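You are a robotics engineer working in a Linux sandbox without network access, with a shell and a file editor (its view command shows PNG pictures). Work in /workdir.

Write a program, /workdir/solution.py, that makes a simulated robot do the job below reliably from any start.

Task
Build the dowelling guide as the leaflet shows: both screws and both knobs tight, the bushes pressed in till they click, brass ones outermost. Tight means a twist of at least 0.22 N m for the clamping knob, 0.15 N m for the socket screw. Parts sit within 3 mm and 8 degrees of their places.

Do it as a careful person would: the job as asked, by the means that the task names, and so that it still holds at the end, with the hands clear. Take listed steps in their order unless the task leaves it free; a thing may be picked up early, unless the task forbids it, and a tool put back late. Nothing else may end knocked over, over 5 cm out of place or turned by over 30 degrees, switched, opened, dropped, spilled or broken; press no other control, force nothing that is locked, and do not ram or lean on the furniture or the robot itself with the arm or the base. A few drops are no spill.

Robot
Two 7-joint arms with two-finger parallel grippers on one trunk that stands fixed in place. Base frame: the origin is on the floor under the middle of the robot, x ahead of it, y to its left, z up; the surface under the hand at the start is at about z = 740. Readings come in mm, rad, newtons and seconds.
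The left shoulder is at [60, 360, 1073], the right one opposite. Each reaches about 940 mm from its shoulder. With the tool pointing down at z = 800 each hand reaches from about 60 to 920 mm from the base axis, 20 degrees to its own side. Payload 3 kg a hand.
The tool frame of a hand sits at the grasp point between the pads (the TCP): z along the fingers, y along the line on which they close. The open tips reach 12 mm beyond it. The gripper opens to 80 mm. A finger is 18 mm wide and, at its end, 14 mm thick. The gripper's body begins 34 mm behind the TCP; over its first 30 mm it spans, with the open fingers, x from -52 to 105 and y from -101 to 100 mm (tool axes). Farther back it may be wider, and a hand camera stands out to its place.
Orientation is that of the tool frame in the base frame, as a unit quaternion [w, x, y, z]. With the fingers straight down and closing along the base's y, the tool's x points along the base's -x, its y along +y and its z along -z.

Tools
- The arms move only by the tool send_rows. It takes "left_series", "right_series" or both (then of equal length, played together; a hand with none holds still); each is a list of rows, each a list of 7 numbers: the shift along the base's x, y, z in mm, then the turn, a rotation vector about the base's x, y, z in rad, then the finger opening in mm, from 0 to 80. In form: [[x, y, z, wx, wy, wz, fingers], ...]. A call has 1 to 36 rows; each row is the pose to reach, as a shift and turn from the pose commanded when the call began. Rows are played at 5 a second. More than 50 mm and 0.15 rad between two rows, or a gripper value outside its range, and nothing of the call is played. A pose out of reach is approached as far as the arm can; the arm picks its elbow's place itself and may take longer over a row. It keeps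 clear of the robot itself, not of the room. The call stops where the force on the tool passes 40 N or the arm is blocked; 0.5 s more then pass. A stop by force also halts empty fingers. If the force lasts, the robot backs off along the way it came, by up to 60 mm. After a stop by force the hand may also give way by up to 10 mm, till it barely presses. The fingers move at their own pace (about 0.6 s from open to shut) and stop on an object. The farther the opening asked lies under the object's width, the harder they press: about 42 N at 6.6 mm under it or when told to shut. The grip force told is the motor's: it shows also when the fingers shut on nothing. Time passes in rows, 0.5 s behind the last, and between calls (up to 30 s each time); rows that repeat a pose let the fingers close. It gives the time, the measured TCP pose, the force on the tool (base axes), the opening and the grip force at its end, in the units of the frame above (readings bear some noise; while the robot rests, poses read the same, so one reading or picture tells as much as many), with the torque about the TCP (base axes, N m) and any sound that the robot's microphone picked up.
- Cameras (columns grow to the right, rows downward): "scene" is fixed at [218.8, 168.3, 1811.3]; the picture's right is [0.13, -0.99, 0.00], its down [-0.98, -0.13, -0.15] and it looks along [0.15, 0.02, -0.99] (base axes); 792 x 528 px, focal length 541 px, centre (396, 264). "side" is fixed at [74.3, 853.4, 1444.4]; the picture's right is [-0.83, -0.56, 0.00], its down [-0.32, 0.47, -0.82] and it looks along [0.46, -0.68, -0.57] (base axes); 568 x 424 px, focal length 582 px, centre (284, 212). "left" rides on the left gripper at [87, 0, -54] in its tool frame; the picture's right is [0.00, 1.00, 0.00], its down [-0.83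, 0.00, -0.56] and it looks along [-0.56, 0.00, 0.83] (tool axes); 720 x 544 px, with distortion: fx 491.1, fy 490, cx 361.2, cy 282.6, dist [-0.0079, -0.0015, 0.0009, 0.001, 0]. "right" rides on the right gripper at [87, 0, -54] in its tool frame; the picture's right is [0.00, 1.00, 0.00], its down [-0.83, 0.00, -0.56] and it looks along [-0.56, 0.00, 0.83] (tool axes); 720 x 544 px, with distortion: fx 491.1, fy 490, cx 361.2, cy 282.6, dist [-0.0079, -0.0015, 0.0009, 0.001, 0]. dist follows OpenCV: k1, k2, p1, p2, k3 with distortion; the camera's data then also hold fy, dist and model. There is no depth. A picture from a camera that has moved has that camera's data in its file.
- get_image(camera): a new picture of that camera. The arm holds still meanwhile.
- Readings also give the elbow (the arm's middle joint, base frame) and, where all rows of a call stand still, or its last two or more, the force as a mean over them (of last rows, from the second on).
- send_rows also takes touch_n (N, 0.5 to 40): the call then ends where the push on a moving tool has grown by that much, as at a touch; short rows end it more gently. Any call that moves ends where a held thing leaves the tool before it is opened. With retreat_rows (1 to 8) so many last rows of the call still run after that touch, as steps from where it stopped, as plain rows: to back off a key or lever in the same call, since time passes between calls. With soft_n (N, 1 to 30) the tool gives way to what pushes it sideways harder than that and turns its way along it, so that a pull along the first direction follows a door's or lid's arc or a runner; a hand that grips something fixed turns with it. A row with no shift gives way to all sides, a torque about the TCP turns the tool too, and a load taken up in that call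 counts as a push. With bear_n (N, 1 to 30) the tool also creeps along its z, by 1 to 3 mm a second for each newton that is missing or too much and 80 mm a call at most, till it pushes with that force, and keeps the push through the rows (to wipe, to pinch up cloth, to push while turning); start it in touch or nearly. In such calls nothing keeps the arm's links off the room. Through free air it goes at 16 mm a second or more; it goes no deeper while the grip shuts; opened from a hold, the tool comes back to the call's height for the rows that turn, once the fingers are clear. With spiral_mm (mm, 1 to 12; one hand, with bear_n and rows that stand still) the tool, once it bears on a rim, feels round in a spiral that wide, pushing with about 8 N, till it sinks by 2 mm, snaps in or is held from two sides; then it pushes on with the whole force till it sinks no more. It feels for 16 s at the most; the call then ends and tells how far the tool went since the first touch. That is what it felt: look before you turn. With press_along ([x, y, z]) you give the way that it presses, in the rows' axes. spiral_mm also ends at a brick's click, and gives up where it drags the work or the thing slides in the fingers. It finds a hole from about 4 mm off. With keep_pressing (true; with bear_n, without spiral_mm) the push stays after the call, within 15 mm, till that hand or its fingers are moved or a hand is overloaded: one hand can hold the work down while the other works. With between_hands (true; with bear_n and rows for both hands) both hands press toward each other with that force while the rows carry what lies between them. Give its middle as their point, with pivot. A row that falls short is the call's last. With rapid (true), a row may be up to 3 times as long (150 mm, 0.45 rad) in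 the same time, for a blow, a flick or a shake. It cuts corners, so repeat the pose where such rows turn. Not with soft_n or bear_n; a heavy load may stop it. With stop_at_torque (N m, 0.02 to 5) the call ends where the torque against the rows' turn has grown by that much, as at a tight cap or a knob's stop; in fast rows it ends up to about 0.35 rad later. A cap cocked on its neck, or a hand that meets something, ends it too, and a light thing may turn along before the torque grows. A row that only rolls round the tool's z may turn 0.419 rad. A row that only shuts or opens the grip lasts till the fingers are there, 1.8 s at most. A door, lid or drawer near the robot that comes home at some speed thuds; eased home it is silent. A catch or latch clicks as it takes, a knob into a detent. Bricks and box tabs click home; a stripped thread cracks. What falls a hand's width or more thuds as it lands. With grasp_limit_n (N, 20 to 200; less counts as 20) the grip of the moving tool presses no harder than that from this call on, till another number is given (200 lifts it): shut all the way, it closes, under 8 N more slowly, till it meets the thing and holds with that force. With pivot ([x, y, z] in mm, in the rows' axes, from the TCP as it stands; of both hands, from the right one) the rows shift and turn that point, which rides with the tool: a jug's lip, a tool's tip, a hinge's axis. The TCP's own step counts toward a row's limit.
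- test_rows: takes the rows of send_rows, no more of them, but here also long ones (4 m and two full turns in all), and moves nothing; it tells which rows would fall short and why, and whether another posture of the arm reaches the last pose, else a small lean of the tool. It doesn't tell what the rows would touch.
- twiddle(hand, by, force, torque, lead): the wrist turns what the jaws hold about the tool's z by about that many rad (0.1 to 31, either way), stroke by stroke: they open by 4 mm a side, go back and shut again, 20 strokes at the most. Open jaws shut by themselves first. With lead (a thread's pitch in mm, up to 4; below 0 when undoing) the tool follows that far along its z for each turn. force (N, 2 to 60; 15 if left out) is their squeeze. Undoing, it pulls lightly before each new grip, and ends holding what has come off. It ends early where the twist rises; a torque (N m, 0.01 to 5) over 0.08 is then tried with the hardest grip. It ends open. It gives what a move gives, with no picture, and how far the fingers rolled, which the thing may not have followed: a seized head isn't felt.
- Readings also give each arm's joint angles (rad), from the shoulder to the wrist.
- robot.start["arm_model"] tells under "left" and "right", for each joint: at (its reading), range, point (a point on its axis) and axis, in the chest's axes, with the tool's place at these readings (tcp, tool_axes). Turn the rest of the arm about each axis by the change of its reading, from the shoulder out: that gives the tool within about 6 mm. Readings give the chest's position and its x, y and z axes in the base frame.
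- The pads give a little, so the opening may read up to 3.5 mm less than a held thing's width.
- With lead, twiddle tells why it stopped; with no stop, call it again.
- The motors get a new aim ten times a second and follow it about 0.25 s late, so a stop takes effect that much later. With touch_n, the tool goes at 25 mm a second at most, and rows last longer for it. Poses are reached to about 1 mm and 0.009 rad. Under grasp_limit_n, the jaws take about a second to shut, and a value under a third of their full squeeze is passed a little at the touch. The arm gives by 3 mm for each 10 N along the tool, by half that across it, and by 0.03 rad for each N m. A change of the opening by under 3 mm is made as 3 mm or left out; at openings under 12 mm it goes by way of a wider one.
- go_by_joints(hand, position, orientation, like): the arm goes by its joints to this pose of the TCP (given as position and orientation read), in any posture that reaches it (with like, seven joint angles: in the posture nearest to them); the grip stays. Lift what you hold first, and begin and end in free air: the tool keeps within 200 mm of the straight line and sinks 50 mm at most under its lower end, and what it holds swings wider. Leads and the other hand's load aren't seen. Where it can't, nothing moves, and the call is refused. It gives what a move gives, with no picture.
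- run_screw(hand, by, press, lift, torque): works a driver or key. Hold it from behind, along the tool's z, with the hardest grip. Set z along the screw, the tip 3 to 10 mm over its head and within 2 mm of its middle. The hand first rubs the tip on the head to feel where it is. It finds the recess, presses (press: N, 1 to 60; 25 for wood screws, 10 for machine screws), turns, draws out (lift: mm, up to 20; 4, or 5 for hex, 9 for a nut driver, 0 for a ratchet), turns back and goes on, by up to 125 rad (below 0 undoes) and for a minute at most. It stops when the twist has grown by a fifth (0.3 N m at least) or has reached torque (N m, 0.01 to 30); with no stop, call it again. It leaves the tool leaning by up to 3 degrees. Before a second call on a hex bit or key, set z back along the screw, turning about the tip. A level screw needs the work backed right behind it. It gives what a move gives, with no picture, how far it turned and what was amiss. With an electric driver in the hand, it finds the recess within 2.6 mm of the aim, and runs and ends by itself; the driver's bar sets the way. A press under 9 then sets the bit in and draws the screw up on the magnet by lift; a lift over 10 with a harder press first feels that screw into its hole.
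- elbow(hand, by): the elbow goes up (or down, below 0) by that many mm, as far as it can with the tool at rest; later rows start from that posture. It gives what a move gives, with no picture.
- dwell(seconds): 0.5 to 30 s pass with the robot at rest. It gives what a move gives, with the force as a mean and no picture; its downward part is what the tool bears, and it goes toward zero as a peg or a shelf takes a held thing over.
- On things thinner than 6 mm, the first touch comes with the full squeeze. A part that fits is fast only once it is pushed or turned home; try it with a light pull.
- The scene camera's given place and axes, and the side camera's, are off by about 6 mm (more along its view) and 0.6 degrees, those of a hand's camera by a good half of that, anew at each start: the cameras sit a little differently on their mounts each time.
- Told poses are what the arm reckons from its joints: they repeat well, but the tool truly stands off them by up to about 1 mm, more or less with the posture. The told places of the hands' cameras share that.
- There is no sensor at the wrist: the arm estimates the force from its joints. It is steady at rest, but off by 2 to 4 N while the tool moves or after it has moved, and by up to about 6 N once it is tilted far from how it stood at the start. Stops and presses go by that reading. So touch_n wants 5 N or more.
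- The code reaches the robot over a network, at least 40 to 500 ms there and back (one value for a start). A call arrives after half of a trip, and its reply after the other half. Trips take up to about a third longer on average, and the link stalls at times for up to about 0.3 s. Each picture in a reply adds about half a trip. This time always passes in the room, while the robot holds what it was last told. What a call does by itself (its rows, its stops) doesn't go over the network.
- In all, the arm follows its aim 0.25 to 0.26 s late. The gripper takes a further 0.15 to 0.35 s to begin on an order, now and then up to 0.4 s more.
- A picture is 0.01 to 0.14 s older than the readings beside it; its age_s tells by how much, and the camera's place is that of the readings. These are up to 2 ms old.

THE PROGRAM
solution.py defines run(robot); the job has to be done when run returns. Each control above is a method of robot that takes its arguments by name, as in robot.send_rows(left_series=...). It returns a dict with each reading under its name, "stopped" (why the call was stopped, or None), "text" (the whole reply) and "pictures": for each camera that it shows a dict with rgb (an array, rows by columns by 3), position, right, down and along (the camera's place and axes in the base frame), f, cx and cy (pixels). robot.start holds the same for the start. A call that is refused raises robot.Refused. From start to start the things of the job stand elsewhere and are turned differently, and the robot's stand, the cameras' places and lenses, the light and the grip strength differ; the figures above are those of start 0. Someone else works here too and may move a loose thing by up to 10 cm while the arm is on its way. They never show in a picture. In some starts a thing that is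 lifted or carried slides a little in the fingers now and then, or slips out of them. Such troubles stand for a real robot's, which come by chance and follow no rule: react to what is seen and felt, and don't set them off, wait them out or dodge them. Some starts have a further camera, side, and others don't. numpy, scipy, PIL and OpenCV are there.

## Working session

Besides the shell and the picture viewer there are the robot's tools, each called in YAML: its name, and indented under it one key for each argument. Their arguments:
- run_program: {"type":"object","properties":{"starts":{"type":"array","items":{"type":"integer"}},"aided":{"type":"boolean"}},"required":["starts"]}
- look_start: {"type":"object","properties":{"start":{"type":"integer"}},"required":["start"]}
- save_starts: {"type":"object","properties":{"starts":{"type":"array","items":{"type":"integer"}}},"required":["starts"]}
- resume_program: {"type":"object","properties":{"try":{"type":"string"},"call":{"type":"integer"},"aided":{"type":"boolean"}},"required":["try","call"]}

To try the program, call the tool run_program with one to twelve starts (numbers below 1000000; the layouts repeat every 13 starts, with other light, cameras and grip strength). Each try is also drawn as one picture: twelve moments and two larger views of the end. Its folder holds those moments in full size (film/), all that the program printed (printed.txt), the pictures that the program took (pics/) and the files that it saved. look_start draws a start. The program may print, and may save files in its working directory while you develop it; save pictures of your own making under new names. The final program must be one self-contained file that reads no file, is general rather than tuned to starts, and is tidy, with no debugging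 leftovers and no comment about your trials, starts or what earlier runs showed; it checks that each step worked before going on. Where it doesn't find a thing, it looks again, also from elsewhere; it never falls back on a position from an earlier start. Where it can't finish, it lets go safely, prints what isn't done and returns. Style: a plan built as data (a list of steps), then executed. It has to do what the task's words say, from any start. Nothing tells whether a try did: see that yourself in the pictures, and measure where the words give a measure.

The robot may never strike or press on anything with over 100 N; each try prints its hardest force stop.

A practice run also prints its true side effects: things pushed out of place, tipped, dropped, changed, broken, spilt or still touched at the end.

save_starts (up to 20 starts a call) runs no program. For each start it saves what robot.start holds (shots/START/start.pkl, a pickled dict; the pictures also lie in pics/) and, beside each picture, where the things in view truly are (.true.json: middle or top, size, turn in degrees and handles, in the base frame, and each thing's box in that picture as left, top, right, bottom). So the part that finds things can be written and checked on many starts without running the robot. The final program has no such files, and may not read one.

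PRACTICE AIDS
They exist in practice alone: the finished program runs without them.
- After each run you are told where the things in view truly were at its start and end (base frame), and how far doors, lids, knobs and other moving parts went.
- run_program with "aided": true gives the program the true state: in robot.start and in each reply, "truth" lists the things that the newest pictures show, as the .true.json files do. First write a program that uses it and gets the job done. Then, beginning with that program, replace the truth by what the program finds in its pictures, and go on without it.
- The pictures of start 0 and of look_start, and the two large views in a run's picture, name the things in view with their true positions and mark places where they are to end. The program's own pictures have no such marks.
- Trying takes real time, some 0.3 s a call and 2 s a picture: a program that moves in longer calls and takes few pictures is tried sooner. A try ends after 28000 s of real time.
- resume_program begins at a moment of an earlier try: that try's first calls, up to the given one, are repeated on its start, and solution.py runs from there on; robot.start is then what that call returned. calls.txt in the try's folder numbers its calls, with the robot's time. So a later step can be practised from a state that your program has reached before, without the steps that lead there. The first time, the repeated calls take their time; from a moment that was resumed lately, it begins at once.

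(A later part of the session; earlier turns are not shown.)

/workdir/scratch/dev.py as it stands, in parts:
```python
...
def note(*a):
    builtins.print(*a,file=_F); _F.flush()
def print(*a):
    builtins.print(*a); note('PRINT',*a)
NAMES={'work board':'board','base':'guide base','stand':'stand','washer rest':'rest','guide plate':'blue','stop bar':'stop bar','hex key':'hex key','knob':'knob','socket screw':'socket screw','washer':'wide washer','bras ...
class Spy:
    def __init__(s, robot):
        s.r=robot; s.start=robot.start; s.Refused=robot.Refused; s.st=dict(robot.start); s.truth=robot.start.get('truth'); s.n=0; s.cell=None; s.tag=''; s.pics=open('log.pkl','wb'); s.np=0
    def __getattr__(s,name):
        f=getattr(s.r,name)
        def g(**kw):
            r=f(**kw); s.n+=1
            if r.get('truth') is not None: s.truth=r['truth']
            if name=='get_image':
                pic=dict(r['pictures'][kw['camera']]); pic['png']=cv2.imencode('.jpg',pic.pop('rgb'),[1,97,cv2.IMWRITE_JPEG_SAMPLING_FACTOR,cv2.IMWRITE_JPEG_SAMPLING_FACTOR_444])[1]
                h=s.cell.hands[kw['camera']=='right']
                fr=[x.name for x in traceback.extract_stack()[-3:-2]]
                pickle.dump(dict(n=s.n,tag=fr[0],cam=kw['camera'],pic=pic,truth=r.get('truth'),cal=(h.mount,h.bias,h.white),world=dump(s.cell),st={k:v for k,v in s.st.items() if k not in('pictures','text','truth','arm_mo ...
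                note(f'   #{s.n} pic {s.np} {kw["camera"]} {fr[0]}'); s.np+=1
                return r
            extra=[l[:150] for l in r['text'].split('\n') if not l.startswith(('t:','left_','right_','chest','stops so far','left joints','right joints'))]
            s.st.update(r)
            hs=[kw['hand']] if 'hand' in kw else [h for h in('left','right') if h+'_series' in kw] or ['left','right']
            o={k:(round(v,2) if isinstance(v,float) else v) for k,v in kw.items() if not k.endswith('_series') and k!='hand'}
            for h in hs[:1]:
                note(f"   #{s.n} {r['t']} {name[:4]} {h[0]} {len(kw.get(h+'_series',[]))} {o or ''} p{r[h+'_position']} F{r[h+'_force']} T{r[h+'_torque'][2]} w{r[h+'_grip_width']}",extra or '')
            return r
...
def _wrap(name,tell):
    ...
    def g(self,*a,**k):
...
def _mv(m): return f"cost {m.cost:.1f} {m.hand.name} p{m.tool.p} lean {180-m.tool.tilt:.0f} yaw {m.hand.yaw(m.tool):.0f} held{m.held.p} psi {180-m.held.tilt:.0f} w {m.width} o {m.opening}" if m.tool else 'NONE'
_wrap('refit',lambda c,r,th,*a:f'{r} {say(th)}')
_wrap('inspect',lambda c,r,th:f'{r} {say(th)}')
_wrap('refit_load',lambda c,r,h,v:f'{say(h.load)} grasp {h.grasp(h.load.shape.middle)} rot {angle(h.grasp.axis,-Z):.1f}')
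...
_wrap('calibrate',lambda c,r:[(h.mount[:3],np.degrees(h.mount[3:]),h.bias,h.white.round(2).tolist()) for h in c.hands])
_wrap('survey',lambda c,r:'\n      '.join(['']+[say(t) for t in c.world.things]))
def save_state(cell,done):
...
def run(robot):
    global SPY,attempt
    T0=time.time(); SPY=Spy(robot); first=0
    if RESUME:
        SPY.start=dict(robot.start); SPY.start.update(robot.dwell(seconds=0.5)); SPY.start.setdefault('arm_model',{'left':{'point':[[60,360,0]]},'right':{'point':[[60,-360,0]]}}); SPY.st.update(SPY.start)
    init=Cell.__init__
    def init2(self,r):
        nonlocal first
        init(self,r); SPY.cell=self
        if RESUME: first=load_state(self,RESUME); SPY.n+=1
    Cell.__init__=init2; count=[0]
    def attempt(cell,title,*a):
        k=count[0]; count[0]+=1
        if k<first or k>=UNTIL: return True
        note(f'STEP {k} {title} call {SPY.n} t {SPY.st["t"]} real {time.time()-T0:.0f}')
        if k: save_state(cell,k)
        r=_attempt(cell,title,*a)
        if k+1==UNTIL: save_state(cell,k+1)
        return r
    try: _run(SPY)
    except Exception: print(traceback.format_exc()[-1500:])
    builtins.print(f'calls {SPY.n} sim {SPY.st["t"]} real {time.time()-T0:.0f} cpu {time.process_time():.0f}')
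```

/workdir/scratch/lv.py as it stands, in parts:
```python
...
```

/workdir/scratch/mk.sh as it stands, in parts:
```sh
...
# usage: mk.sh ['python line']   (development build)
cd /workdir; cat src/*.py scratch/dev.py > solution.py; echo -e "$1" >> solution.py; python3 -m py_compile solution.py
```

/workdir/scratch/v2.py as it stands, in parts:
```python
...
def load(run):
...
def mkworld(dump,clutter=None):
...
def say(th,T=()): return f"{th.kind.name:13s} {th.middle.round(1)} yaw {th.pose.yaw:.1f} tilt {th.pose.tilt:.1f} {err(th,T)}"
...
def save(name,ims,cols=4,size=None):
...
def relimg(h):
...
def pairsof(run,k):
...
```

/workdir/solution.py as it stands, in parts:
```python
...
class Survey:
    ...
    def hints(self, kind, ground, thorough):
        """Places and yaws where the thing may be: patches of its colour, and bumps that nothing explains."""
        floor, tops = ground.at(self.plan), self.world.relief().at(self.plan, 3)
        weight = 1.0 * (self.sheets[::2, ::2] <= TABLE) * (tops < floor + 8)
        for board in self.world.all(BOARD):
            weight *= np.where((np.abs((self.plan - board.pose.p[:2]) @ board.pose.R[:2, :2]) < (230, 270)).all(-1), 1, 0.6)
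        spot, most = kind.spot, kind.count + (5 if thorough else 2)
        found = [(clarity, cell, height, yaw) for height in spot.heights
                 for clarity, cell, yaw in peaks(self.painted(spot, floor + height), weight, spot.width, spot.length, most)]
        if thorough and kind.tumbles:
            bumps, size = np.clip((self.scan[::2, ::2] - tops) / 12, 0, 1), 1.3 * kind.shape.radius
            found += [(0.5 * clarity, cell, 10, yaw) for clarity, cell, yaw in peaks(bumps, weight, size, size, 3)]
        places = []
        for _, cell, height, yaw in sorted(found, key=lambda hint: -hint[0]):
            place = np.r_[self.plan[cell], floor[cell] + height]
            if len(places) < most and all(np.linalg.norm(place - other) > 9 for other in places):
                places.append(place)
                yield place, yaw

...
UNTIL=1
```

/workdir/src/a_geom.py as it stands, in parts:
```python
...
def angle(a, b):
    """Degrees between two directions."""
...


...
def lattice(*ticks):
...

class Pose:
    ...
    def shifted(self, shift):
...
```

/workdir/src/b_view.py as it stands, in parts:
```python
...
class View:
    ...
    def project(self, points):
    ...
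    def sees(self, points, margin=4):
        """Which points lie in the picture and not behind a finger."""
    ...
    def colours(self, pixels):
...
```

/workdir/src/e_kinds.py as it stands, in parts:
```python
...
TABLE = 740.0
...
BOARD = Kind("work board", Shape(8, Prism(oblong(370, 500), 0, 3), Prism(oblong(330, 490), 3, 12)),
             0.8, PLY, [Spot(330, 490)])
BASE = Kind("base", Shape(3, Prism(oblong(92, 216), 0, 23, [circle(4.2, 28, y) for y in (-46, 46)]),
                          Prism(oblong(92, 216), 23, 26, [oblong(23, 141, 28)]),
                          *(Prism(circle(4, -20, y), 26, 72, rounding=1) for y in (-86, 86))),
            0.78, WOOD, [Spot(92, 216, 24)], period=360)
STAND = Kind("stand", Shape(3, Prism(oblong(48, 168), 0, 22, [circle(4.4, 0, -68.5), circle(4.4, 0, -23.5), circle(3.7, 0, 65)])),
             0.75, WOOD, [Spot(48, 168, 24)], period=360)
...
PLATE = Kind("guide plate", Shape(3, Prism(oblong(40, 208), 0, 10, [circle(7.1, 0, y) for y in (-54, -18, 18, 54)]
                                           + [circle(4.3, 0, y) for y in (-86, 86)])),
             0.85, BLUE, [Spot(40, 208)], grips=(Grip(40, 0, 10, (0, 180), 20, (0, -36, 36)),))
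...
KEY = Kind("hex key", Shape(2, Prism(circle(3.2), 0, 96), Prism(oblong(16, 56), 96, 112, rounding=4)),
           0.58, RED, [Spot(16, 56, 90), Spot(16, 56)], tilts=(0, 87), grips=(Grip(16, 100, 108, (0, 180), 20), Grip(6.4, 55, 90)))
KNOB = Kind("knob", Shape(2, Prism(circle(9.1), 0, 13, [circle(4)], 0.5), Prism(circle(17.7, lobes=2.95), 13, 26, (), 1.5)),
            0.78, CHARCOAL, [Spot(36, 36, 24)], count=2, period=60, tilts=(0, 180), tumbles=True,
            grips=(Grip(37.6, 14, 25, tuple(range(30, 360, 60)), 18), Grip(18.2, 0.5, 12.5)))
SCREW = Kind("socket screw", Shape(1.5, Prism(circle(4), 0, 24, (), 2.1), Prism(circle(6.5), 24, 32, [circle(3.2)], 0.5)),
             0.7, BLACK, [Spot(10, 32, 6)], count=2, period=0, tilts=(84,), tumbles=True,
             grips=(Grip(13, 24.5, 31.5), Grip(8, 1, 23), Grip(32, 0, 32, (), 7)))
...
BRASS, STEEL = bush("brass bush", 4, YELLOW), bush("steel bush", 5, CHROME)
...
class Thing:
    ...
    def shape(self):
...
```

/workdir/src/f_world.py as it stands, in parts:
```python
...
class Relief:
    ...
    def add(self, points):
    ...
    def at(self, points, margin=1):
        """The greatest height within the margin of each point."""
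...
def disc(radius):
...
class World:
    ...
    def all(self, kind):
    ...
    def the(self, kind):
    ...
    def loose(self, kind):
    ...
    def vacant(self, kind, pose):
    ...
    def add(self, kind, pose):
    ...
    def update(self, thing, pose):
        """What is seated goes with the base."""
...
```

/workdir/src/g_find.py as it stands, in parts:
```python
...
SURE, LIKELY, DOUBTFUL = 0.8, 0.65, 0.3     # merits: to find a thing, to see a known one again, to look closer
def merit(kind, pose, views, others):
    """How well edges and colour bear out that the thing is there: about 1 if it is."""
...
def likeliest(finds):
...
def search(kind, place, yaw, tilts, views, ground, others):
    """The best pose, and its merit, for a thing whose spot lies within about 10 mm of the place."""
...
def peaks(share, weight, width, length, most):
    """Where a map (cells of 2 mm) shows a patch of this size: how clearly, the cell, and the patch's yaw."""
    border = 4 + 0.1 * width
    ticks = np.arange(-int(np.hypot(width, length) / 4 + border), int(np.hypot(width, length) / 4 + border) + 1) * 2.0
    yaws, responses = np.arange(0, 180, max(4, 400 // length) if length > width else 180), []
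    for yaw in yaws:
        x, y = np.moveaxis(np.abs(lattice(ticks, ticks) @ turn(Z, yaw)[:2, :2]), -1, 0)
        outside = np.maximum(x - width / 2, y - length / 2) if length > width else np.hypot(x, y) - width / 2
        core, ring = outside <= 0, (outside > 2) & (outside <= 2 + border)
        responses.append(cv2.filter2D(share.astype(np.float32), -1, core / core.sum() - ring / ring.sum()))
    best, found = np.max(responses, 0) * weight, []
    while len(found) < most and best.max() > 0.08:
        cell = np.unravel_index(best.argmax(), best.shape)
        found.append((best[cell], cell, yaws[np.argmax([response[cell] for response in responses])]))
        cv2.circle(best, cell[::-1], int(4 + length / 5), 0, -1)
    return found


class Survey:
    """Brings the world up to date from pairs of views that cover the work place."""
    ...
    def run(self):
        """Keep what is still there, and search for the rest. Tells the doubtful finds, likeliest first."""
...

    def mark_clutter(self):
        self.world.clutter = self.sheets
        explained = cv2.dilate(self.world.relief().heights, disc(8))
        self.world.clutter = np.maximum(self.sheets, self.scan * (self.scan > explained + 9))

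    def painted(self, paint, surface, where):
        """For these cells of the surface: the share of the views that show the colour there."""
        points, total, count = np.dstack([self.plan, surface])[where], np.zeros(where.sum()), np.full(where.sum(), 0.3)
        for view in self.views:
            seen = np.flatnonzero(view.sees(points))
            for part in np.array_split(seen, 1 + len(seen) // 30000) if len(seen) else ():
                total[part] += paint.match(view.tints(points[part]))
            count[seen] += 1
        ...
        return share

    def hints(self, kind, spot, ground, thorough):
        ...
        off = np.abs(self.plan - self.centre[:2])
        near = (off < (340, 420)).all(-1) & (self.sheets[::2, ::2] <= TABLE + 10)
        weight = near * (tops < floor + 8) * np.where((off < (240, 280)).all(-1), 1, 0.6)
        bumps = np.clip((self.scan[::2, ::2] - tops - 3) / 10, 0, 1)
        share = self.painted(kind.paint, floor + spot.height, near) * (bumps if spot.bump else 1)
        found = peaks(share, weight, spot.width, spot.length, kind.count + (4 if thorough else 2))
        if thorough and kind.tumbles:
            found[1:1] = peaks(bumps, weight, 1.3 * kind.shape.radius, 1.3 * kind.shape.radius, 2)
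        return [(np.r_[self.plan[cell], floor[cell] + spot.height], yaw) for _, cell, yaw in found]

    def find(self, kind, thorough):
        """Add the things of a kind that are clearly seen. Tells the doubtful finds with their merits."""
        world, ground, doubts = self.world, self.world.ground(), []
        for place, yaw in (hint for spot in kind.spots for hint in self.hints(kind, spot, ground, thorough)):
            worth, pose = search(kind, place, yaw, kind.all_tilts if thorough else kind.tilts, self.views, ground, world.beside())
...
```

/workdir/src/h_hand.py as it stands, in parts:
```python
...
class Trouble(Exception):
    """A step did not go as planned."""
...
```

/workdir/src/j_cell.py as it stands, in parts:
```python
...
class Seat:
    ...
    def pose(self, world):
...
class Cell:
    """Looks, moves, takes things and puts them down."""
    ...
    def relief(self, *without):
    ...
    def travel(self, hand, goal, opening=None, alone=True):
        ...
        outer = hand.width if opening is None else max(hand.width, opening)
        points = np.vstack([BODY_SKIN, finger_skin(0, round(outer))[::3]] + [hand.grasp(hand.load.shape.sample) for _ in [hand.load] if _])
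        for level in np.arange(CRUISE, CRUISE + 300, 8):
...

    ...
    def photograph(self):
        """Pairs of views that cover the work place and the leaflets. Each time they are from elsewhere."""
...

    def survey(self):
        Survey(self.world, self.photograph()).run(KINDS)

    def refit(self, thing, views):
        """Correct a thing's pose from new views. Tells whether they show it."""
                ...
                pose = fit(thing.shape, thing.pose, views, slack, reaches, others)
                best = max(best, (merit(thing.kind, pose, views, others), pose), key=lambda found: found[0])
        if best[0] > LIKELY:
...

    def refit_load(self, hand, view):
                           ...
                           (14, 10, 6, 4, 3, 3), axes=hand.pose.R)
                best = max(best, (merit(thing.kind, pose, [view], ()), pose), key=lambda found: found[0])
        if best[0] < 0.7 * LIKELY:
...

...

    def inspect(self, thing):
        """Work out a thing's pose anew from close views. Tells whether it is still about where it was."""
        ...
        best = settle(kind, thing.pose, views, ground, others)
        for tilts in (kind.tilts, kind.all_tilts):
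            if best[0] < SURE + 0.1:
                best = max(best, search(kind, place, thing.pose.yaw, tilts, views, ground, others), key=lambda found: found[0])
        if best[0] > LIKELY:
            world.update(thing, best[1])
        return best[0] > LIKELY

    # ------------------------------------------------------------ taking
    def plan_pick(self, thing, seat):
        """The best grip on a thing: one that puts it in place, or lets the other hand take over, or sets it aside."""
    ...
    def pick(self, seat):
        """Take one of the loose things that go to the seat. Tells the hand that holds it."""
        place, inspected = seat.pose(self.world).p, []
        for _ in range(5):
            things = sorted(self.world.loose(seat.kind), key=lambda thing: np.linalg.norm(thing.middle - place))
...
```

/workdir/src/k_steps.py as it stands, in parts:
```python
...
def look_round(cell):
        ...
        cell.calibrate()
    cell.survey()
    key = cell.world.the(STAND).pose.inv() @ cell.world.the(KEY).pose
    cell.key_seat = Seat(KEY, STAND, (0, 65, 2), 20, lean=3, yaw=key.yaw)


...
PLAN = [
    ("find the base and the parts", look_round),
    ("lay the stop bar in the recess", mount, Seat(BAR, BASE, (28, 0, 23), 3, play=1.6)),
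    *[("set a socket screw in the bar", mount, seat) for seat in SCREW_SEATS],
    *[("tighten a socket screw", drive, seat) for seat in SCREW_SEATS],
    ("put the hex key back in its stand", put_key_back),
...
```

```bash
cd /workdir; python3 - <<'E'
p='src/g_find.py'; s=open(p).read()
s=s.replace('''        core, ring = outside <= 0, (outside > 2) & (outside <= 2 + border)
''','''        core, ring = outside <= 0, (outside > 2) * (outside <= 2 + border) * np.where(x < width / 2, length / width, 1)
''')
s=s.replace('''        share = self.painted(kind.paint, floor + spot.height, near) * (bumps if spot.bump else 1)
        found = peaks(share, weight, spot.width, spot.length, kind.count + (4 if thorough else 2))
        if thorough and kind.tumbles:
            found[1:1] = peaks(bumps, weight, 1.3 * kind.shape.radius, 1.3 * kind.shape.radius, 2)
        return [(np.r_[self.plan[cell], floor[cell] + spot.height], yaw) for _, cell, yaw in found]
''','''        share = self.painted(kind.paint, floor + spot.height, near)
        found = peaks(share * (bumps if spot.bump else 1), weight, spot.width, spot.length, kind.count + 3)
        if thorough and kind.tumbles:
            found[1:1] = peaks(bumps * (0.3 + share), weight, 1.3 * kind.shape.radius, 1.3 * kind.shape.radius, 3)
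        places = [(self.centre, 0)] * (kind is BOARD)
        for _, cell, yaw in found:
            if all(np.linalg.norm(self.plan[cell] - place[:2]) > 7 for place, _ in places):
                places.append((np.r_[self.plan[cell], floor[cell] + spot.height], yaw))
        return places
''')
s=s.replace("(self.sheets[::2, ::2] <= TABLE + 10)","(self.sheets[::2, ::2] <= TABLE)")
open(p,'w').write(s)
p='src/j_cell.py'; s=open(p).read()
a=s.index("    def survey(self):"); b=s.index("    def refit(self")
s=s[:a]+'''    def survey(self, *needed):
        """See where everything is: from above, then from close by where in doubt. Again if needed kinds are missing."""
        world = self.world
        for _ in range(3):
            survey = Survey(world, self.centre, self.photograph())
            doubts = survey.run()
            for kind in world.missing():
                for thing in [thing for thing in doubts if thing.kind is kind and world.vacant(kind, thing.pose)][:3]:
                    if kind in world.missing() and self.inspect(thing, SURE) and world.vacant(kind, thing.pose):
                        world.add(kind, thing.pose)
            survey.mark_clutter()
            self.centre = next((board.pose.p + 12 * Z for board in world.all(BOARD)), self.centre)
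            missing = [kind.name for kind in world.missing() if kind in (BOARD, BASE, *needed)]
            if not missing:
                return
        raise Trouble("not to be found: " + ", ".join(missing))

'''+s[b:]
s=s.replace('''    def inspect(self, thing):''','''    def inspect(self, thing, least=LIKELY):''')
s=s.replace('''        for tilts in (kind.tilts, kind.all_tilts):
            if best[0] < SURE + 0.1:
                best = max(best, search(kind, place, thing.pose.yaw, tilts, views, ground, others), key=lambda found: found[0])
        if best[0] > LIKELY:
            world.update(thing, best[1])
        return best[0] > LIKELY
''','''        for tilts in (kind.tilts, kind.all_tilts):
            if best[0] < SURE + 0.1:
                best = likeliest([best, search(kind, place, thing.pose.yaw, tilts, views, ground, others)])
        if best[0] > least:
            world.update(thing, best[1])
        return best[0] > least
''')
s=s.replace("best = max(best, (merit(thing.kind, pose, views, others), pose), key=lambda found: found[0])","best = likeliest([best, (merit(thing.kind, pose, views, others), pose)])")
s=s.replace("best = max(best, (merit(thing.kind, pose, [view], ()), pose), key=lambda found: found[0])","best = likeliest([best, (merit(thing.kind, pose, [view], ()), pose)])")
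s=s.replace("[hand.grasp(hand.load.shape.sample) for _ in [hand.load] if _]","([hand.grasp(hand.load.shape.sample)] if hand.load else [])")
s=s.replace('''        place, inspected = seat.pose(self.world).p, []
''','''        if not self.world.loose(seat.kind):
            self.survey(seat.kind)
        place, inspected = seat.pose(self.world).p, []
''')
open(p,'w').write(s)
p='src/k_steps.py'; s=open(p).read()
s=s.replace("    cell.survey()\n    key","    cell.survey(STAND, KEY)\n    key")
open(p,'w').write(s)
p='scratch/dev.py'; s=open(p).read()
s=s.replace("lambda c,r,th:f'{r} {say(th)}')","lambda c,r,th,*a:f'{r} {say(th)}')").replace("_wrap('survey',lambda c,r:","_wrap('survey',lambda c,r,*a:")
s=s.replace('''def print(*a):
    builtins.print(*a); note('PRINT',*a)
''','''class Enough(BaseException): pass
TROUBLES=3; LIMIT=2400; _NT=[0]
def print(*a):
    builtins.print(*a); note('PRINT',*a)
    _NT[0]+=1
    if _NT[0]>=TROUBLES: raise Enough()
''')
s=s.replace("            r=f(**kw); s.n+=1\n","            if time.time()-s.t0>LIMIT: raise Enough()\n            r=f(**kw); s.n+=1\n").replace("s.r=robot;","s.t0=time.time(); s.r=robot;")
s=s.replace("    except Exception: print(traceback.format_exc()[-1500:])","    except Enough: note('ENOUGH')\n    except Exception: builtins.print(traceback.format_exc()[-1500:]); note(traceback.format_exc())")
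s=s.replace('''f'calls {SPY.n} sim''','''f'last step {count[0]-1 if count[0]<len(PLAN) else min(UNTIL,len(PLAN))} calls {SPY.n} sim''')
s=s.replace("l[:150] for l in","l[:260] for l in")
s=s.replace("    def g(**kw):","    def g(**kw):",1)
open(p,'w').write(s)
E
(python3 scratch/u6.py 14.1 16.1 18.1 21.1 > scratch/a.txt 2>&1 &  python3 scratch/u6.py 14.0 16.0 18.0 21.0 > scratch/b.txt 2>&1; wait); cut -c1-130 scratch/a.txt scratch/b.txt
cat > scratch/u8.py <<'E'
# plan all picks offline
exec(open('/workdir/scratch/v2.py').read())
def _mv(m): return f"cost {m.cost:5.1f} {m.hand.name:5s} lean {180-m.tool.tilt:.0f} yaw {m.hand.yaw(m.tool):.0f} held{m.held.p.round(1)} psi {180-m.held.tilt:.0f} w {m.width} o {m.opening}" if m.tool else 'NONE'
st0=pickle.load(open('/workdir/shots/0/start.pkl','rb'))
for arg in sys.argv[1:]:
    cell=Cell(NS(start=st0)); cell.world=w=mkworld(pickle.load(open(f'scratch/w{arg}.pkl','rb')),np.load(f'scratch/c{arg}.npy')); print('==',arg); t0=time.process_time()
    for title,action,*a in PLAN:
        if action in (mount,press_in):
            seat=a[0]; things=sorted(w.loose(seat.kind),key=lambda t:np.linalg.norm(t.middle-seat.pose(w).p))
            for th in things:
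                t=time.process_time(); m=cell.plan_pick(th,seat)
                if m.cost>30 : print(f'  {say(th)[:62]:62s}',_mv(m),f'cpu {time.process_time()-t:.1f}')
                if m.tool: break
            th.pose=seat.pose(w).shifted(-(6 if th.kind is SCREW else 7.5 if th.kind is KNOB else 0)*Z); th.seated=True
    print('  cpu',time.process_time()-t0)
E
(python3 scratch/u8.py {14..19}.0 > scratch/a.txt 2>&1 &  python3 scratch/u8.py {20..25}.0 > scratch/b.txt 2>&1; wait); cat scratch/a.txt scratch/b.txt
```

```text
== 14.1 cpu 35.0 search 17.8 n 37 missing ['steel bush']
   low []
   OFF spacer        [ 318.9 -165.9  758.2] yaw -159.2 tilt 26.1 err[-0.1  0.1 -2.8] yaw 107.0 tilt 26
   doubt steel bush    [283.6 142.9 749.9] yaw 178.1 tilt 180.0 err[ 0.6 -0.1 -0.1] yaw 68.0 tilt 180 1.07
   doubt steel bush    [310.9 299.8 752.9] yaw 179.6 tilt 180.0 err[-2.1  1.8 -0.1] yaw -65.0 tilt 0 0.65
   doubt steel bush    [600.4 252.7 761.5] yaw -119.9 tilt 31.5 err[287.4 -45.3   8.5] yaw -65.0 tilt 0 0.60
   doubt steel bush    [295.6 -78.5 750.6] yaw 148.2 tilt 101.3 err[  12.6 -221.5    0.6] yaw 68.0 tilt 180 0.56
   doubt steel bush    [292.5 -90.  748.3] yaw 101.8 tilt 74.6 err[   9.5 -233.    -1.7] yaw 68.0 tilt 180 0.54
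   doubt steel bush    [543.5 252.8 762.2] yaw -89.7 tilt 32.3 err[230.5 -45.2   9.2] yaw -65.0 tilt 0 0.50
   false [('socket screw', 0.67), ('steel bush', 0.73)]
== 16.1 cpu 40.0 search 21.8 n 32 missing []
   low []
   OFF steel bush    [267.7 -58.5 758. ] yaw -102.4 tilt 7.0 err[ 2.7 -0.5  5. ] yaw 126.0 tilt 0
   false [('socket screw', 0.67)]
== 18.1 cpu 32.4 search 15.9 n 32 missing ['socket screw']
   low ['washer:0.82', 'steel bush:0.87']
   doubt socket screw  [ 463.  -174.8  753.5] yaw 125.3 tilt 134.6 err[ 3.  -4.8 -3.5] yaw -179.0 tilt 82 0.66
   doubt socket screw  [ 264.9 -132.   745.2] yaw -179.3 tilt 103.7 err[-195.1   38.   -11.8] yaw -179.0 tilt 82 0.54
   doubt socket screw  [ 481.  -189.   744.4] yaw 1.5 tilt 95.5 err[ 21.  -19.  -12.6] yaw -179.0 tilt 82 0.51
   doubt socket screw  [ 346.4 -191.2  755.3] yaw 16.5 tilt 137.1 err[-113.6  -21.2   -1.7] yaw -179.0 tilt 82 0.48
   doubt socket screw  [ 344.6 -191.4  755.5] yaw 17.8 tilt 143.8 err[-115.4  -21.4   -1.5] yaw -179.0 tilt 82 0.48
   doubt socket screw  [ 545.6 -191.8  752.8] yaw 179.8 tilt 124.5 err[ 85.6 -21.8  -4.2] yaw -179.0 tilt 82 0.44
   false [('socket screw', 0.67), ('socket screw', 0.66)]
== 21.1 cpu 62.4 search 44.6 n 46 missing ['stand', 'spacer']
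   low []
   OFF brass bush    [427.2 123.3 760. ] yaw -0.7 tilt 1.8 err[-0.8  0.3 -2. ] yaw -27.0 tilt 0
   OFF steel bush    [ 383.1 -302.6  759.5] yaw 1.0 tilt 6.6 err[-0.9 -0.6 -2.5] yaw 133.0 tilt 0
   doubt stand         [ 616.3 -274.4  763. ] yaw -90.0 tilt 0.0  0.93
   doubt spacer        [730.5 -54.2 760.3] yaw 79.8 tilt 62.6 err[ 223.5 -110.2   -2.7] yaw 14.0 tilt 0 0.58
   doubt spacer        [729.8 -30.9 771.9] yaw 77.2 tilt 59.7 err[222.8 -86.9   8.9] yaw 14.0 tilt 0 0.46
   doubt spacer        [ 546.4 -287.4  765.5] yaw 179.7 tilt 89.2 err[ 136.4 -111.4    2.5] yaw -175.0 tilt 0 0.45
   doubt spacer        [ 662.6 -287.5  770.5] yaw -0.8 tilt 88.9 err[ 252.6 -111.5    7.5] yaw -175.0 tilt 0 0.26
== 14.0 cpu 29.9 search 12.4 n 27 missing []
   low ['spacer:0.86']
   OFF steel bush    [310.8 299.3 750.3] yaw -28.9 tilt 14.5 err[-2.2  1.3 -2.7] yaw -65.0 tilt 0
== 16.0 cpu 40.8 search 23.7 n 31 missing []
   low []
   OFF spacer        [310.7 -50.6 761.7] yaw 4.8 tilt 0.8 err[ 0.7 -0.6 -1.3] yaw -85.0 tilt 0
   OFF steel bush    [265.7 -59.2 750.5] yaw 51.8 tilt 3.1 err[ 0.7 -1.2 -2.5] yaw 126.0 tilt 0
== 18.0 cpu 33.7 search 17.2 n 31 missing ['socket screw']
   low ['steel bush:0.84', 'steel bush:0.85']
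   doubt socket screw  [ 460.5 -171.2  753.5] yaw 123.0 tilt 104.7 err[ 0.5 -1.2 -3.5] yaw -179.0 tilt 82 0.65
   doubt socket screw  [ 454.4 -183.8  755.1] yaw -160.0 tilt 95.3 err[ -5.6 -13.8  -1.9] yaw -179.0 tilt 82 0.62
   doubt socket screw  [ 480.1 -183.6  753.9] yaw -1.9 tilt 98.7 err[ 20.1 -13.6  -3.1] yaw -179.0 tilt 82 0.60
   doubt socket screw  [ 646.7 -186.7  751.1] yaw 151.4 tilt 120.0 err[  35.7 -142.7   -5.9] yaw -11.0 tilt 82 0.51
   doubt socket screw  [ 402.5 -184.7  753.3] yaw 152.6 tilt 94.5 err[-57.5 -14.7  -3.7] yaw -179.0 tilt 82 0.50
   doubt socket screw  [ 418.4 -184.5  753.4] yaw 16.7 tilt 86.2 err[-41.6 -14.5  -3.6] yaw -179.0 tilt 82 0.49
   false [('socket screw', 0.65), ('socket screw', 0.68)]
== 21.0 cpu 24.8 search 9.2 n 21 missing []
   low ['hex key:0.74']
   OFF brass bush    [427.7 123.3 759.4] yaw -1.5 tilt 2.3 err[-0.3  0.3 -2.6] yaw -27.0 tilt 0
   OFF socket screw  [ 451.8 -292.4  758.7] yaw -84.0 tilt 81.6 err[-0.2  0.6  1.7] yaw 98.0 tilt 82
   OFF spacer        [506.7  56.  761.1] yaw 14.4 tilt 0.3 err[-0.3  0.  -1.9] yaw 14.0 tilt 0
== 14.0
  stop bar      [669.8 104.2 752. ] yaw 177.9 tilt 0.0           NONE cpu 2.0
  socket screw  [522.1 -92.7 757.1] yaw 8.6 tilt 79.8            NONE cpu 4.1
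  socket screw  [296.  -80.5 745.8] yaw -132.6 tilt 88.9         cost  38.6 left  lean 1 yaw -151 held[-10.7   0.   12. ] psi 90 w 8 o 20 cpu 9.1
  socket screw  [522.1 -92.7 757.1] yaw 8.6 tilt 79.8            NONE cpu 3.3
  steel bush    [283.5 142.8 749.9] yaw 77.5 tilt 180.0          cost  37.7 left  lean 0 yaw -88 held[ 0.  -0.  -4.2] psi 180 w 14 o 26 cpu 36.5
  cpu 71.056426721
== 15.0
  socket screw  [567.1  60.7 757.3] yaw -169.7 tilt 81.1         cost  94.0 left  lean 28 yaw -192 held[-8.2  2.2 31.4] psi 52 w 13 o 29 cpu 3.7
  socket screw  [ 488.6 -217.1  756.9] yaw -77.0 tilt 82.5       cost  79.0 right lean 38 yaw 127 held[-12.6   0.   13.4] psi 120 w 8 o 17 cpu 2.7
  knob          [ 340.4 -142.6  758.8] yaw -91.4 tilt 91.5       cost  35.6 right lean 2 yaw 176 held[-3.2  1.9  1.5] psi 90 w 18.2 o 30.2 cpu 4.6
  cpu 38.266673861
== 16.0
  socket screw  [643.6 144.6 745.1] yaw -58.1 tilt 83.3          cost  83.5 right lean 37 yaw 147 held[-12.6   0.   13.4] psi 120 w 8 o 17 cpu 2.6
  socket screw  [263.  141.9 747.8] yaw 134.9 tilt 83.1          cost  92.3 left  lean 16 yaw -56 held[-12.1   3.2  26.2] psi 75 w 13 o 25 cpu 5.1
  knob          [646.7  -1.  755. ] yaw 30.8 tilt 53.5           cost  90.2 right lean 8 yaw 5 held[-10.4   0.   24.3] psi 52 w 37.6 o 57.6 cpu 0.9
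  steel bush    [240.    9.7 749.9] yaw 24.3 tilt 180.0          cost  37.7 right lean 0 yaw 114 held[ 0.   0.  -4.2] psi 180 w 14 o 26 cpu 39.1
  cpu 58.21701826900001
== 17.0
  socket screw  [ 671.6 -143.1  748.5] yaw 79.1 tilt 81.5        cost 100.4 right lean 10 yaw -7 held[-12.5  -1.6  16. ] psi 90 w 32 o 52 cpu 3.6
  socket screw  [ 541.9 -231.   757.4] yaw -152.9 tilt 81.2      NONE cpu 3.0
  steel bush    [290.6 -77.2 749.9] yaw 179.4 tilt 180.0         cost  37.7 right lean 0 yaw 89 held[ 0.  -0.  -4.2] psi 180 w 14 o 26 cpu 40.2
  cpu 66.43889811
== 18.0
  socket screw  [611.2 -44.4 756.7] yaw 79.2 tilt 80.9           cost  93.5 left  lean 10 yaw -72 held[-10.7  -2.9  29.5] psi 82 w 13 o 21 cpu 4.2
  brass bush    [284.4  60.2 749.9] yaw 178.4 tilt 180.0         cost  37.7 left  lean 0 yaw -92 held[ 0.   0.  -4.2] psi 180 w 14 o 26 cpu 37.4
  cpu 55.684973289
== 19.0
  socket screw  [ 617.6 -145.3  757.3] yaw -113.5 tilt 81.7      NONE cpu 2.1
  socket screw  [ 539.8 -191.   757.4] yaw 13.8 tilt 80.8        NONE cpu 2.9
  socket screw  [ 617.6 -145.3  757.3] yaw -113.5 tilt 81.7      NONE cpu 2.1
  brass bush    [ 500.1 -171.2  761.9] yaw -0.9 tilt 0.0         cost  31.3 left  lean 22 yaw -63 held[ 1.5 -2.7 26.4] psi 15 w 19.8 o 35.8 cpu 2.9
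  cpu 29.474382913
== 20.0
  socket screw  [671.6  62.3 745.9] yaw -83.6 tilt 90.6          NONE cpu 3.5
  socket screw  [604.4 -46.8 756.2] yaw -71.6 tilt 83.2          cost  68.1 left  lean 7 yaw -71 held[-10.7   0.   18. ] psi 90 w 13 o 18 cpu 1.4
  socket screw  [671.6  62.3 745.9] yaw -83.6 tilt 90.6          NONE cpu 2.7
  cpu 27.979063782
== 21.0
  socket screw  [650.4  47.3 756.8] yaw -161.5 tilt 81.8         cost  40.8 left  lean 1 yaw -156 held[-9.4  0.  10.7] psi 83 w 8 o 20 cpu 6.4
  socket screw  [ 451.8 -292.4  758.7] yaw -84.0 tilt 81.6       cost  38.6 right lean 1 yaw -83 held[-7.4  0.  10.5] psi 83 w 8 o 20 cpu 33.9
  cpu 59.45682029000001
== 22.0
  socket screw  [ 594.4 -271.7  755.9] yaw 42.0 tilt 77.3        cost  64.2 right lean 4 yaw 61 held[-11.7  -3.1   7.5] psi 75 w 8 o 17 cpu 0.9
  socket screw  [ 481.6 -242.6  757.4] yaw -174.5 tilt 81.0      cost  43.9 left  lean 5 yaw -148 held[-10.4   0.   10.8] psi 83 w 8 o 20 cpu 31.6
  brass bush    [763.7 -90.7 749. ] yaw -179.0 tilt 177.3        cost  48.0 right lean 10 yaw 1 held[ 6.3 -0.  -4.4] psi 172 w 14 o 26 cpu 8.6
  cpu 61.862664632000005
== 23.0
  stop bar      [701.7 -56.  749. ] yaw -2.8 tilt 0.0            NONE cpu 1.7
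  socket screw  [ 489.8 -210.   756.8] yaw 151.3 tilt 81.4       cost  99.6 right lean 9 yaw 79 held[-13.8   0.7  16. ] psi 90 w 32 o 52 cpu 4.5
  socket screw  [ 534.4 -221.7  756.9] yaw -22.3 tilt 81.7       cost  90.7 right lean 1 yaw -21 held[-8.8  0.  31.7] psi 83 w 13 o 18 cpu 5.6
  brass bush    [688.5  43.2 749. ] yaw -7.2 tilt 73.0           cost  82.2 left  lean 4 yaw 4 held[-4.7  0.  16.2] psi 75 w 19.8 o 31.8 cpu 16.4
  brass bush    [290.  252.5 749.9] yaw 179.8 tilt 180.0         cost  37.7 left  lean 0 yaw -75 held[ 0.   0.  -4.2] psi 180 w 14 o 26 cpu 22.0
  cpu 63.73807307200002
== 24.0
  socket screw  [565.2 -54.5 757.3] yaw 60.3 tilt 81.2           cost  94.1 left  lean 22 yaw -116 held[-11.5   0.   28.9] psi 60 w 13 o 29 cpu 6.7
  socket screw  [ 250.3 -124.8  746.1] yaw -41.7 tilt 73.8       cost  48.2 left  lean 10 yaw -31 held[-10.7  -2.9  13.5] psi 83 w 8 o 24 cpu 9.2
  brass bush    [261.9 328.2 747.4] yaw 89.7 tilt 74.6           cost  84.8 right lean 15 yaw 91 held[-6.7  0.  14.9] psi 90 w 19.8 o 31.8 cpu 14.3
  cpu 43.46515845900001
== 25.0
  socket screw  [ 436.5 -140.5  757.1] yaw 30.3 tilt 82.2        cost  38.8 right lean 3 yaw 49 held[-10.4   0.   10.8] psi 83 w 8 o 20 cpu 1.3
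  socket screw  [ 370.3 -160.9  752.5] yaw -8.7 tilt 108.1       cost  40.6 right lean 4 yaw 166 held[-9.9  0.   4.2] psi 105 w 8 o 20 cpu 5.4
  cpu 30.618131218999963
```

```bash
cd /workdir; cat > scratch/u9.py <<'E'
exec(open('/workdir/scratch/v2.py').read())
ims=[]
for arg,p in (('14.0',(670,104)),('14.0',(522,-92)),('17.0',(542,-231)),('19.0',(617,-145)),('19.0',(540,-191)),('20.0',(671,62)),('23.0',(701,-56)),('17.0',(671,-143))):
    w=mkworld(pickle.load(open(f'scratch/w{arg}.pkl','rb')),np.load(f'scratch/c{arg}.npy'))
    L,P=pairsof(f'021_start{arg[:2]}',0); V=[v for q in P for v in q]
    g=np.pad(lattice(np.arange(110,-110,-.5),np.arange(110,-110,-.5))+p,((0,0),(0,0),(0,1)),constant_values=755)
    h=w.relief().at(g,1); ims.append(cv2.applyColorMap(np.clip((h-740)*3,0,255).astype(np.uint8),cv2.COLORMAP_TURBO)[...,::-1])
    v=min((v for v in V if v.sees(g[220,220][None],60)[0]),key=lambda v:angle(v.pose.p-g[220,220],Z)); ims.append(v.colours(v.project(g)).astype(np.uint8))
save('o',ims,4)
E
python3 scratch/u9.py
```

```text
(no output)
```

View /workdir/scratch/o.png

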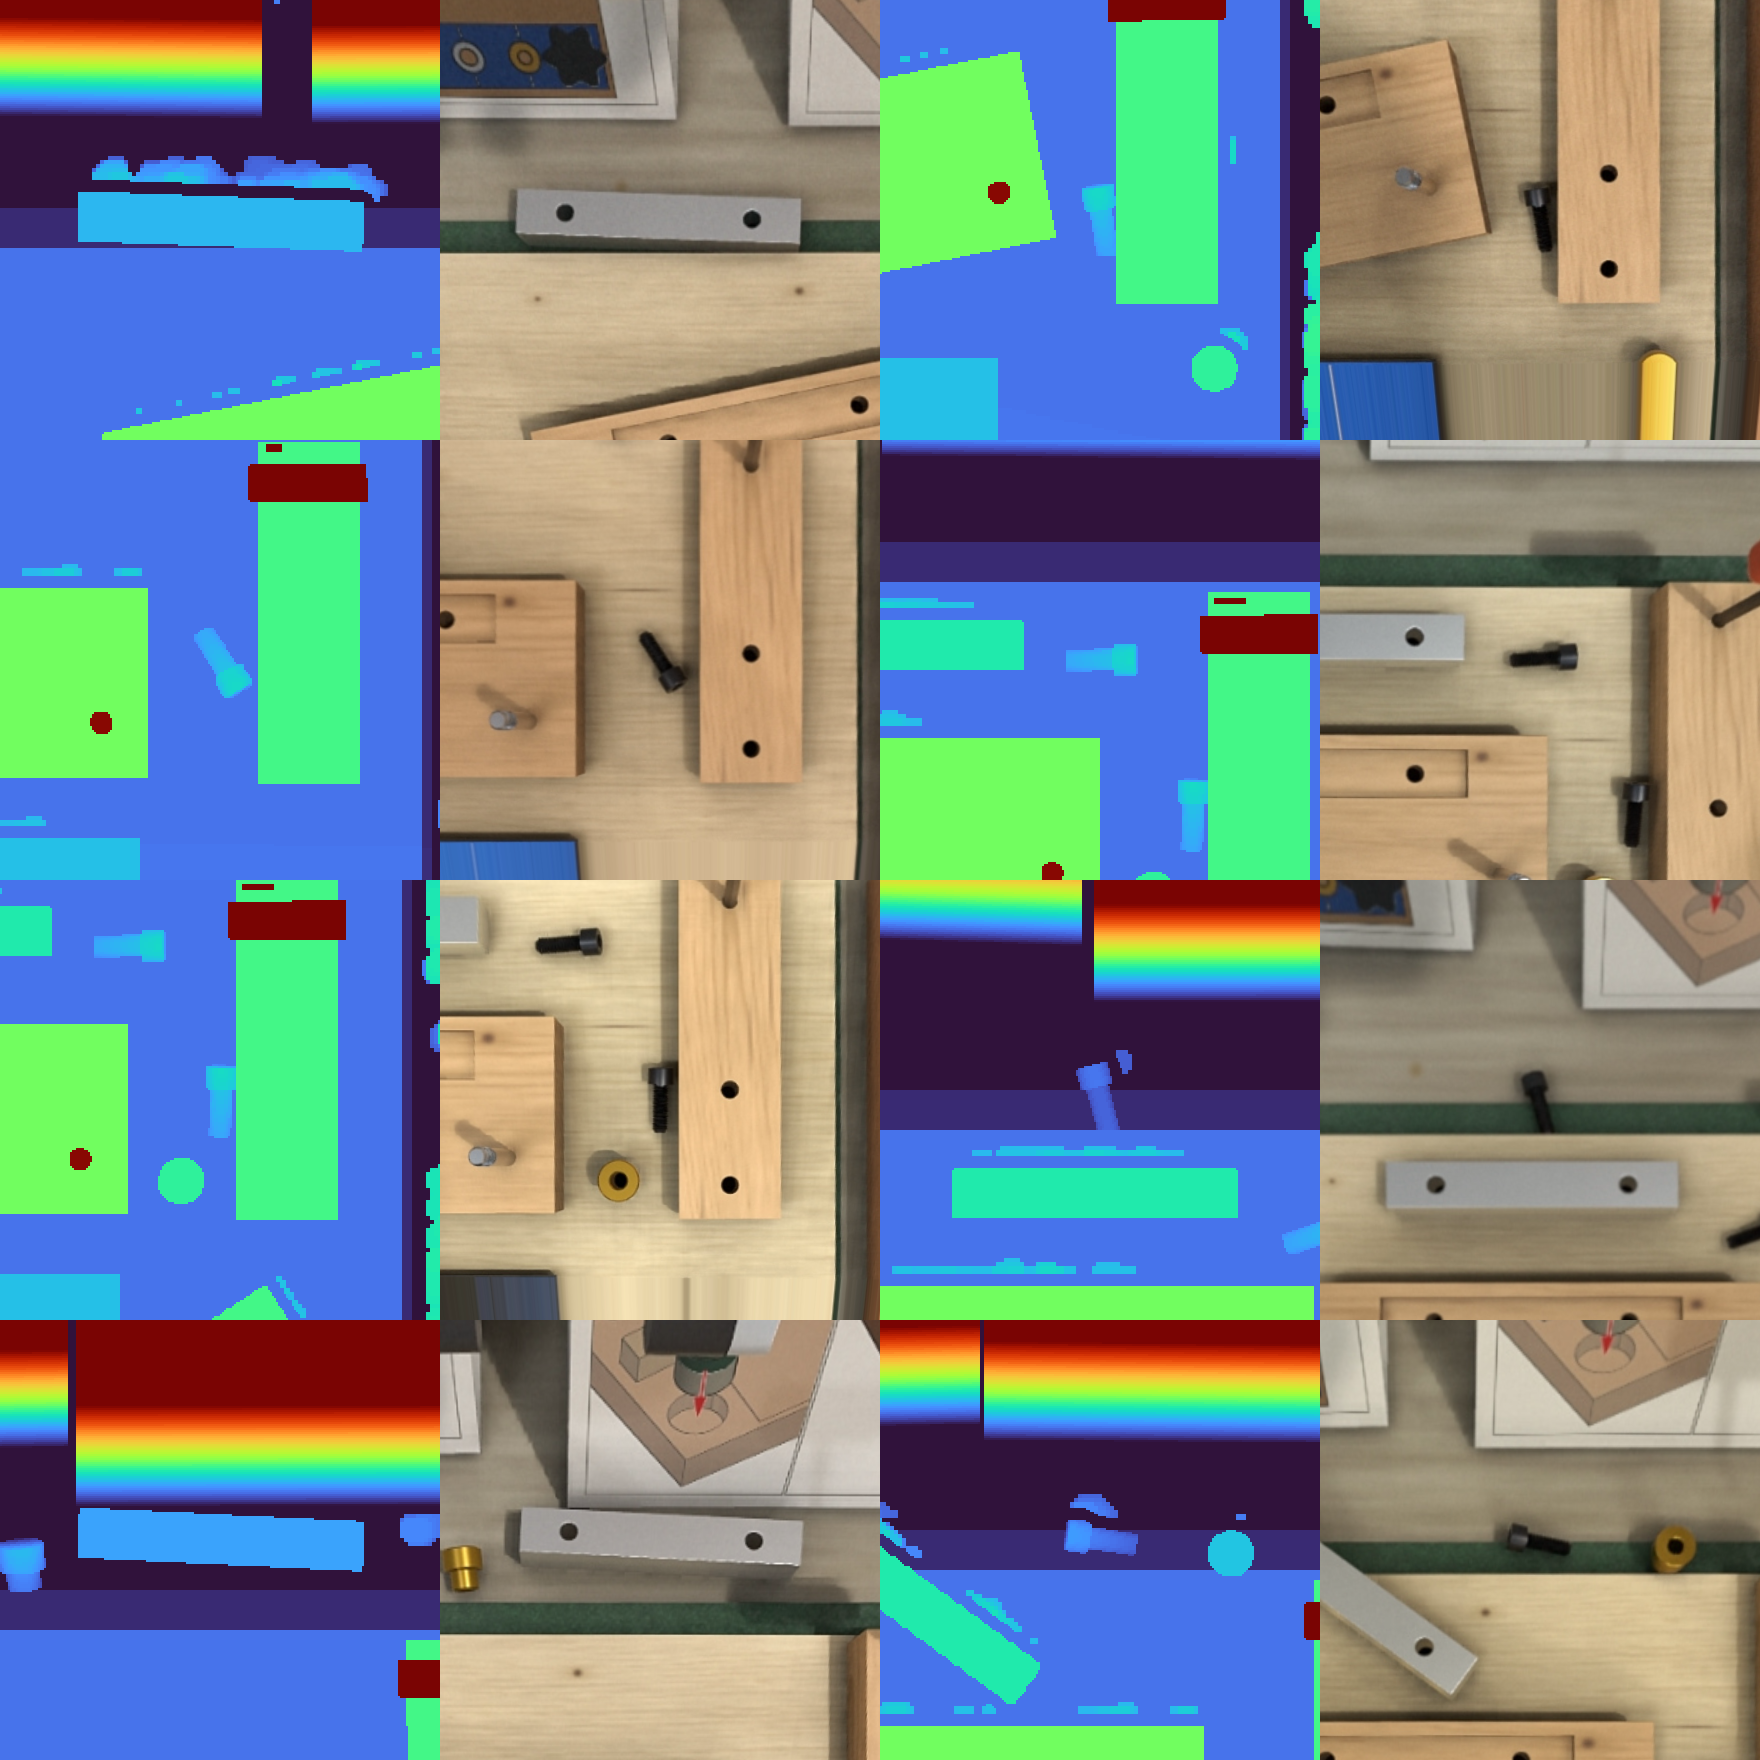

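```bash
cd /workdir; python3 - <<'E'
p='src/g_find.py'; s=open(p).read()
a=s.index("    def mark_clutter"); b=s.index("    def painted")
s=s[:a]+'''    def mark_clutter(self):
        """Clutter is what the scan shows beyond the known things and the fringes that stereo gives them."""
        self.world.clutter = self.sheets
        known = self.world.relief().heights
        blobs = ndimage.label(self.scan > cv2.dilate(known, disc(6)) + 9)[0]
        real = np.unique(blobs[self.scan > cv2.dilate(known, disc(24)) + 9])
        self.world.clutter = np.maximum(self.sheets, self.scan * np.isin(blobs, real))

'''+s[b:]
open(p,'w').write(s)
E
(python3 scratch/u6.py {14..19}.0 > scratch/a.txt 2>&1 &  python3 scratch/u6.py {20..25}.0 > scratch/b.txt 2>&1; wait); grep == scratch/a.txt scratch/b.txt
cat > scratch/u10.py <<'E'
exec(open('/workdir/scratch/v2.py').read())
ims=[]
for st in range(14,26):
    arg=f'{st}.0'; w=mkworld(pickle.load(open(f'scratch/w{arg}.pkl','rb')),np.load(f'scratch/c{arg}.npy'))
    ims.append(relimg(w.clutter))
save('o',ims,3,1650)
import cProfile,pstats
st0=pickle.load(open('/workdir/shots/0/start.pkl','rb')); arg='17.0'
cell=Cell(NS(start=st0)); cell.world=w=mkworld(pickle.load(open(f'scratch/w{arg}.pkl','rb')),np.load(f'scratch/c{arg}.npy'))
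w.the(PLATE).pose=PLAN[9][2].pose(w)
th=[t for t in w.all(STEEL) if t.pose.tilt>90][0]
cProfile.run('cell.plan_pick(th,PLAN[17][2])','/tmp/prof'); pstats.Stats('/tmp/prof').sort_stats('cumtime').print_stats(14)
E
python3 scratch/u10.py | tail -22 | cut -c1-150
```

```text
scratch/a.txt:== 14.0 cpu 30.8 search 12.4 n 27 missing []
scratch/a.txt:== 15.0 cpu 34.2 search 16.9 n 24 missing []
scratch/a.txt:== 16.0 cpu 37.7 search 22.2 n 31 missing []
scratch/a.txt:== 17.0 cpu 29.1 search 12.6 n 26 missing []
scratch/a.txt:== 18.0 cpu 36.1 search 18.5 n 31 missing ['socket screw']
scratch/a.txt:== 19.0 cpu 23.7 search 9.0 n 20 missing []
scratch/b.txt:== 20.0 cpu 26.9 search 9.3 n 21 missing []
scratch/b.txt:== 21.0 cpu 25.2 search 8.8 n 21 missing []
scratch/b.txt:== 22.0 cpu 22.7 search 8.7 n 21 missing []
scratch/b.txt:== 23.0 cpu 25.3 search 8.6 n 25 missing []
scratch/b.txt:== 24.0 cpu 25.8 search 9.8 n 25 missing []
scratch/b.txt:== 25.0 cpu 61.5 search 42.9 n 32 missing []
         31160330 function calls in 45.402 seconds

   Ordered by: cumulative time
   List reduced from 182 to 14 due to restriction <14>

   ncalls  tottime  percall  cumtime  percall filename:lineno(function)
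        1    0.000    0.000   45.404   45.404 {built-in method builtins.exec}
        1    0.000    0.000   45.404   45.404 <string>:1(<module>)
        1    0.001    0.001   45.403   45.403 /workdir/src/j_cell.py:221(plan_pick)
        2    0.064    0.032   45.383   22.691 /workdir/src/i_grasp.py:109(picking)
      497    0.002    0.000   42.812    0.086 /workdir/src/j_cell.py:230(<lambda>)
      497    0.108    0.000   42.543    0.086 /workdir/src/i_grasp.py:178(passing)
     1666    1.755    0.001   24.311    0.015 /workdir/src/i_grasp.py:164(meeting)
    29340    0.164    0.000   17.396    0.001 /workdir/src/i_grasp.py:153(hands_apart)
    62660    7.932    0.000   15.057    0.000 /workdir/src/i_grasp.py:25(box_distance)
   350640    1.337    0.000    7.791    0.000 /workdir/src/a_geom.py:31(angle)
  1281169    7.396    0.000    7.396    0.000 {method 'reduce' of 'numpy.ufunc' objects}
   213884    0.620    0.000    7.312    0.000 /workdir/src/i_grasp.py:172(<genexpr>)
   418452    1.591    0.000    7.294    0.000 /workdir/src/h_hand.py:61(effort)
```

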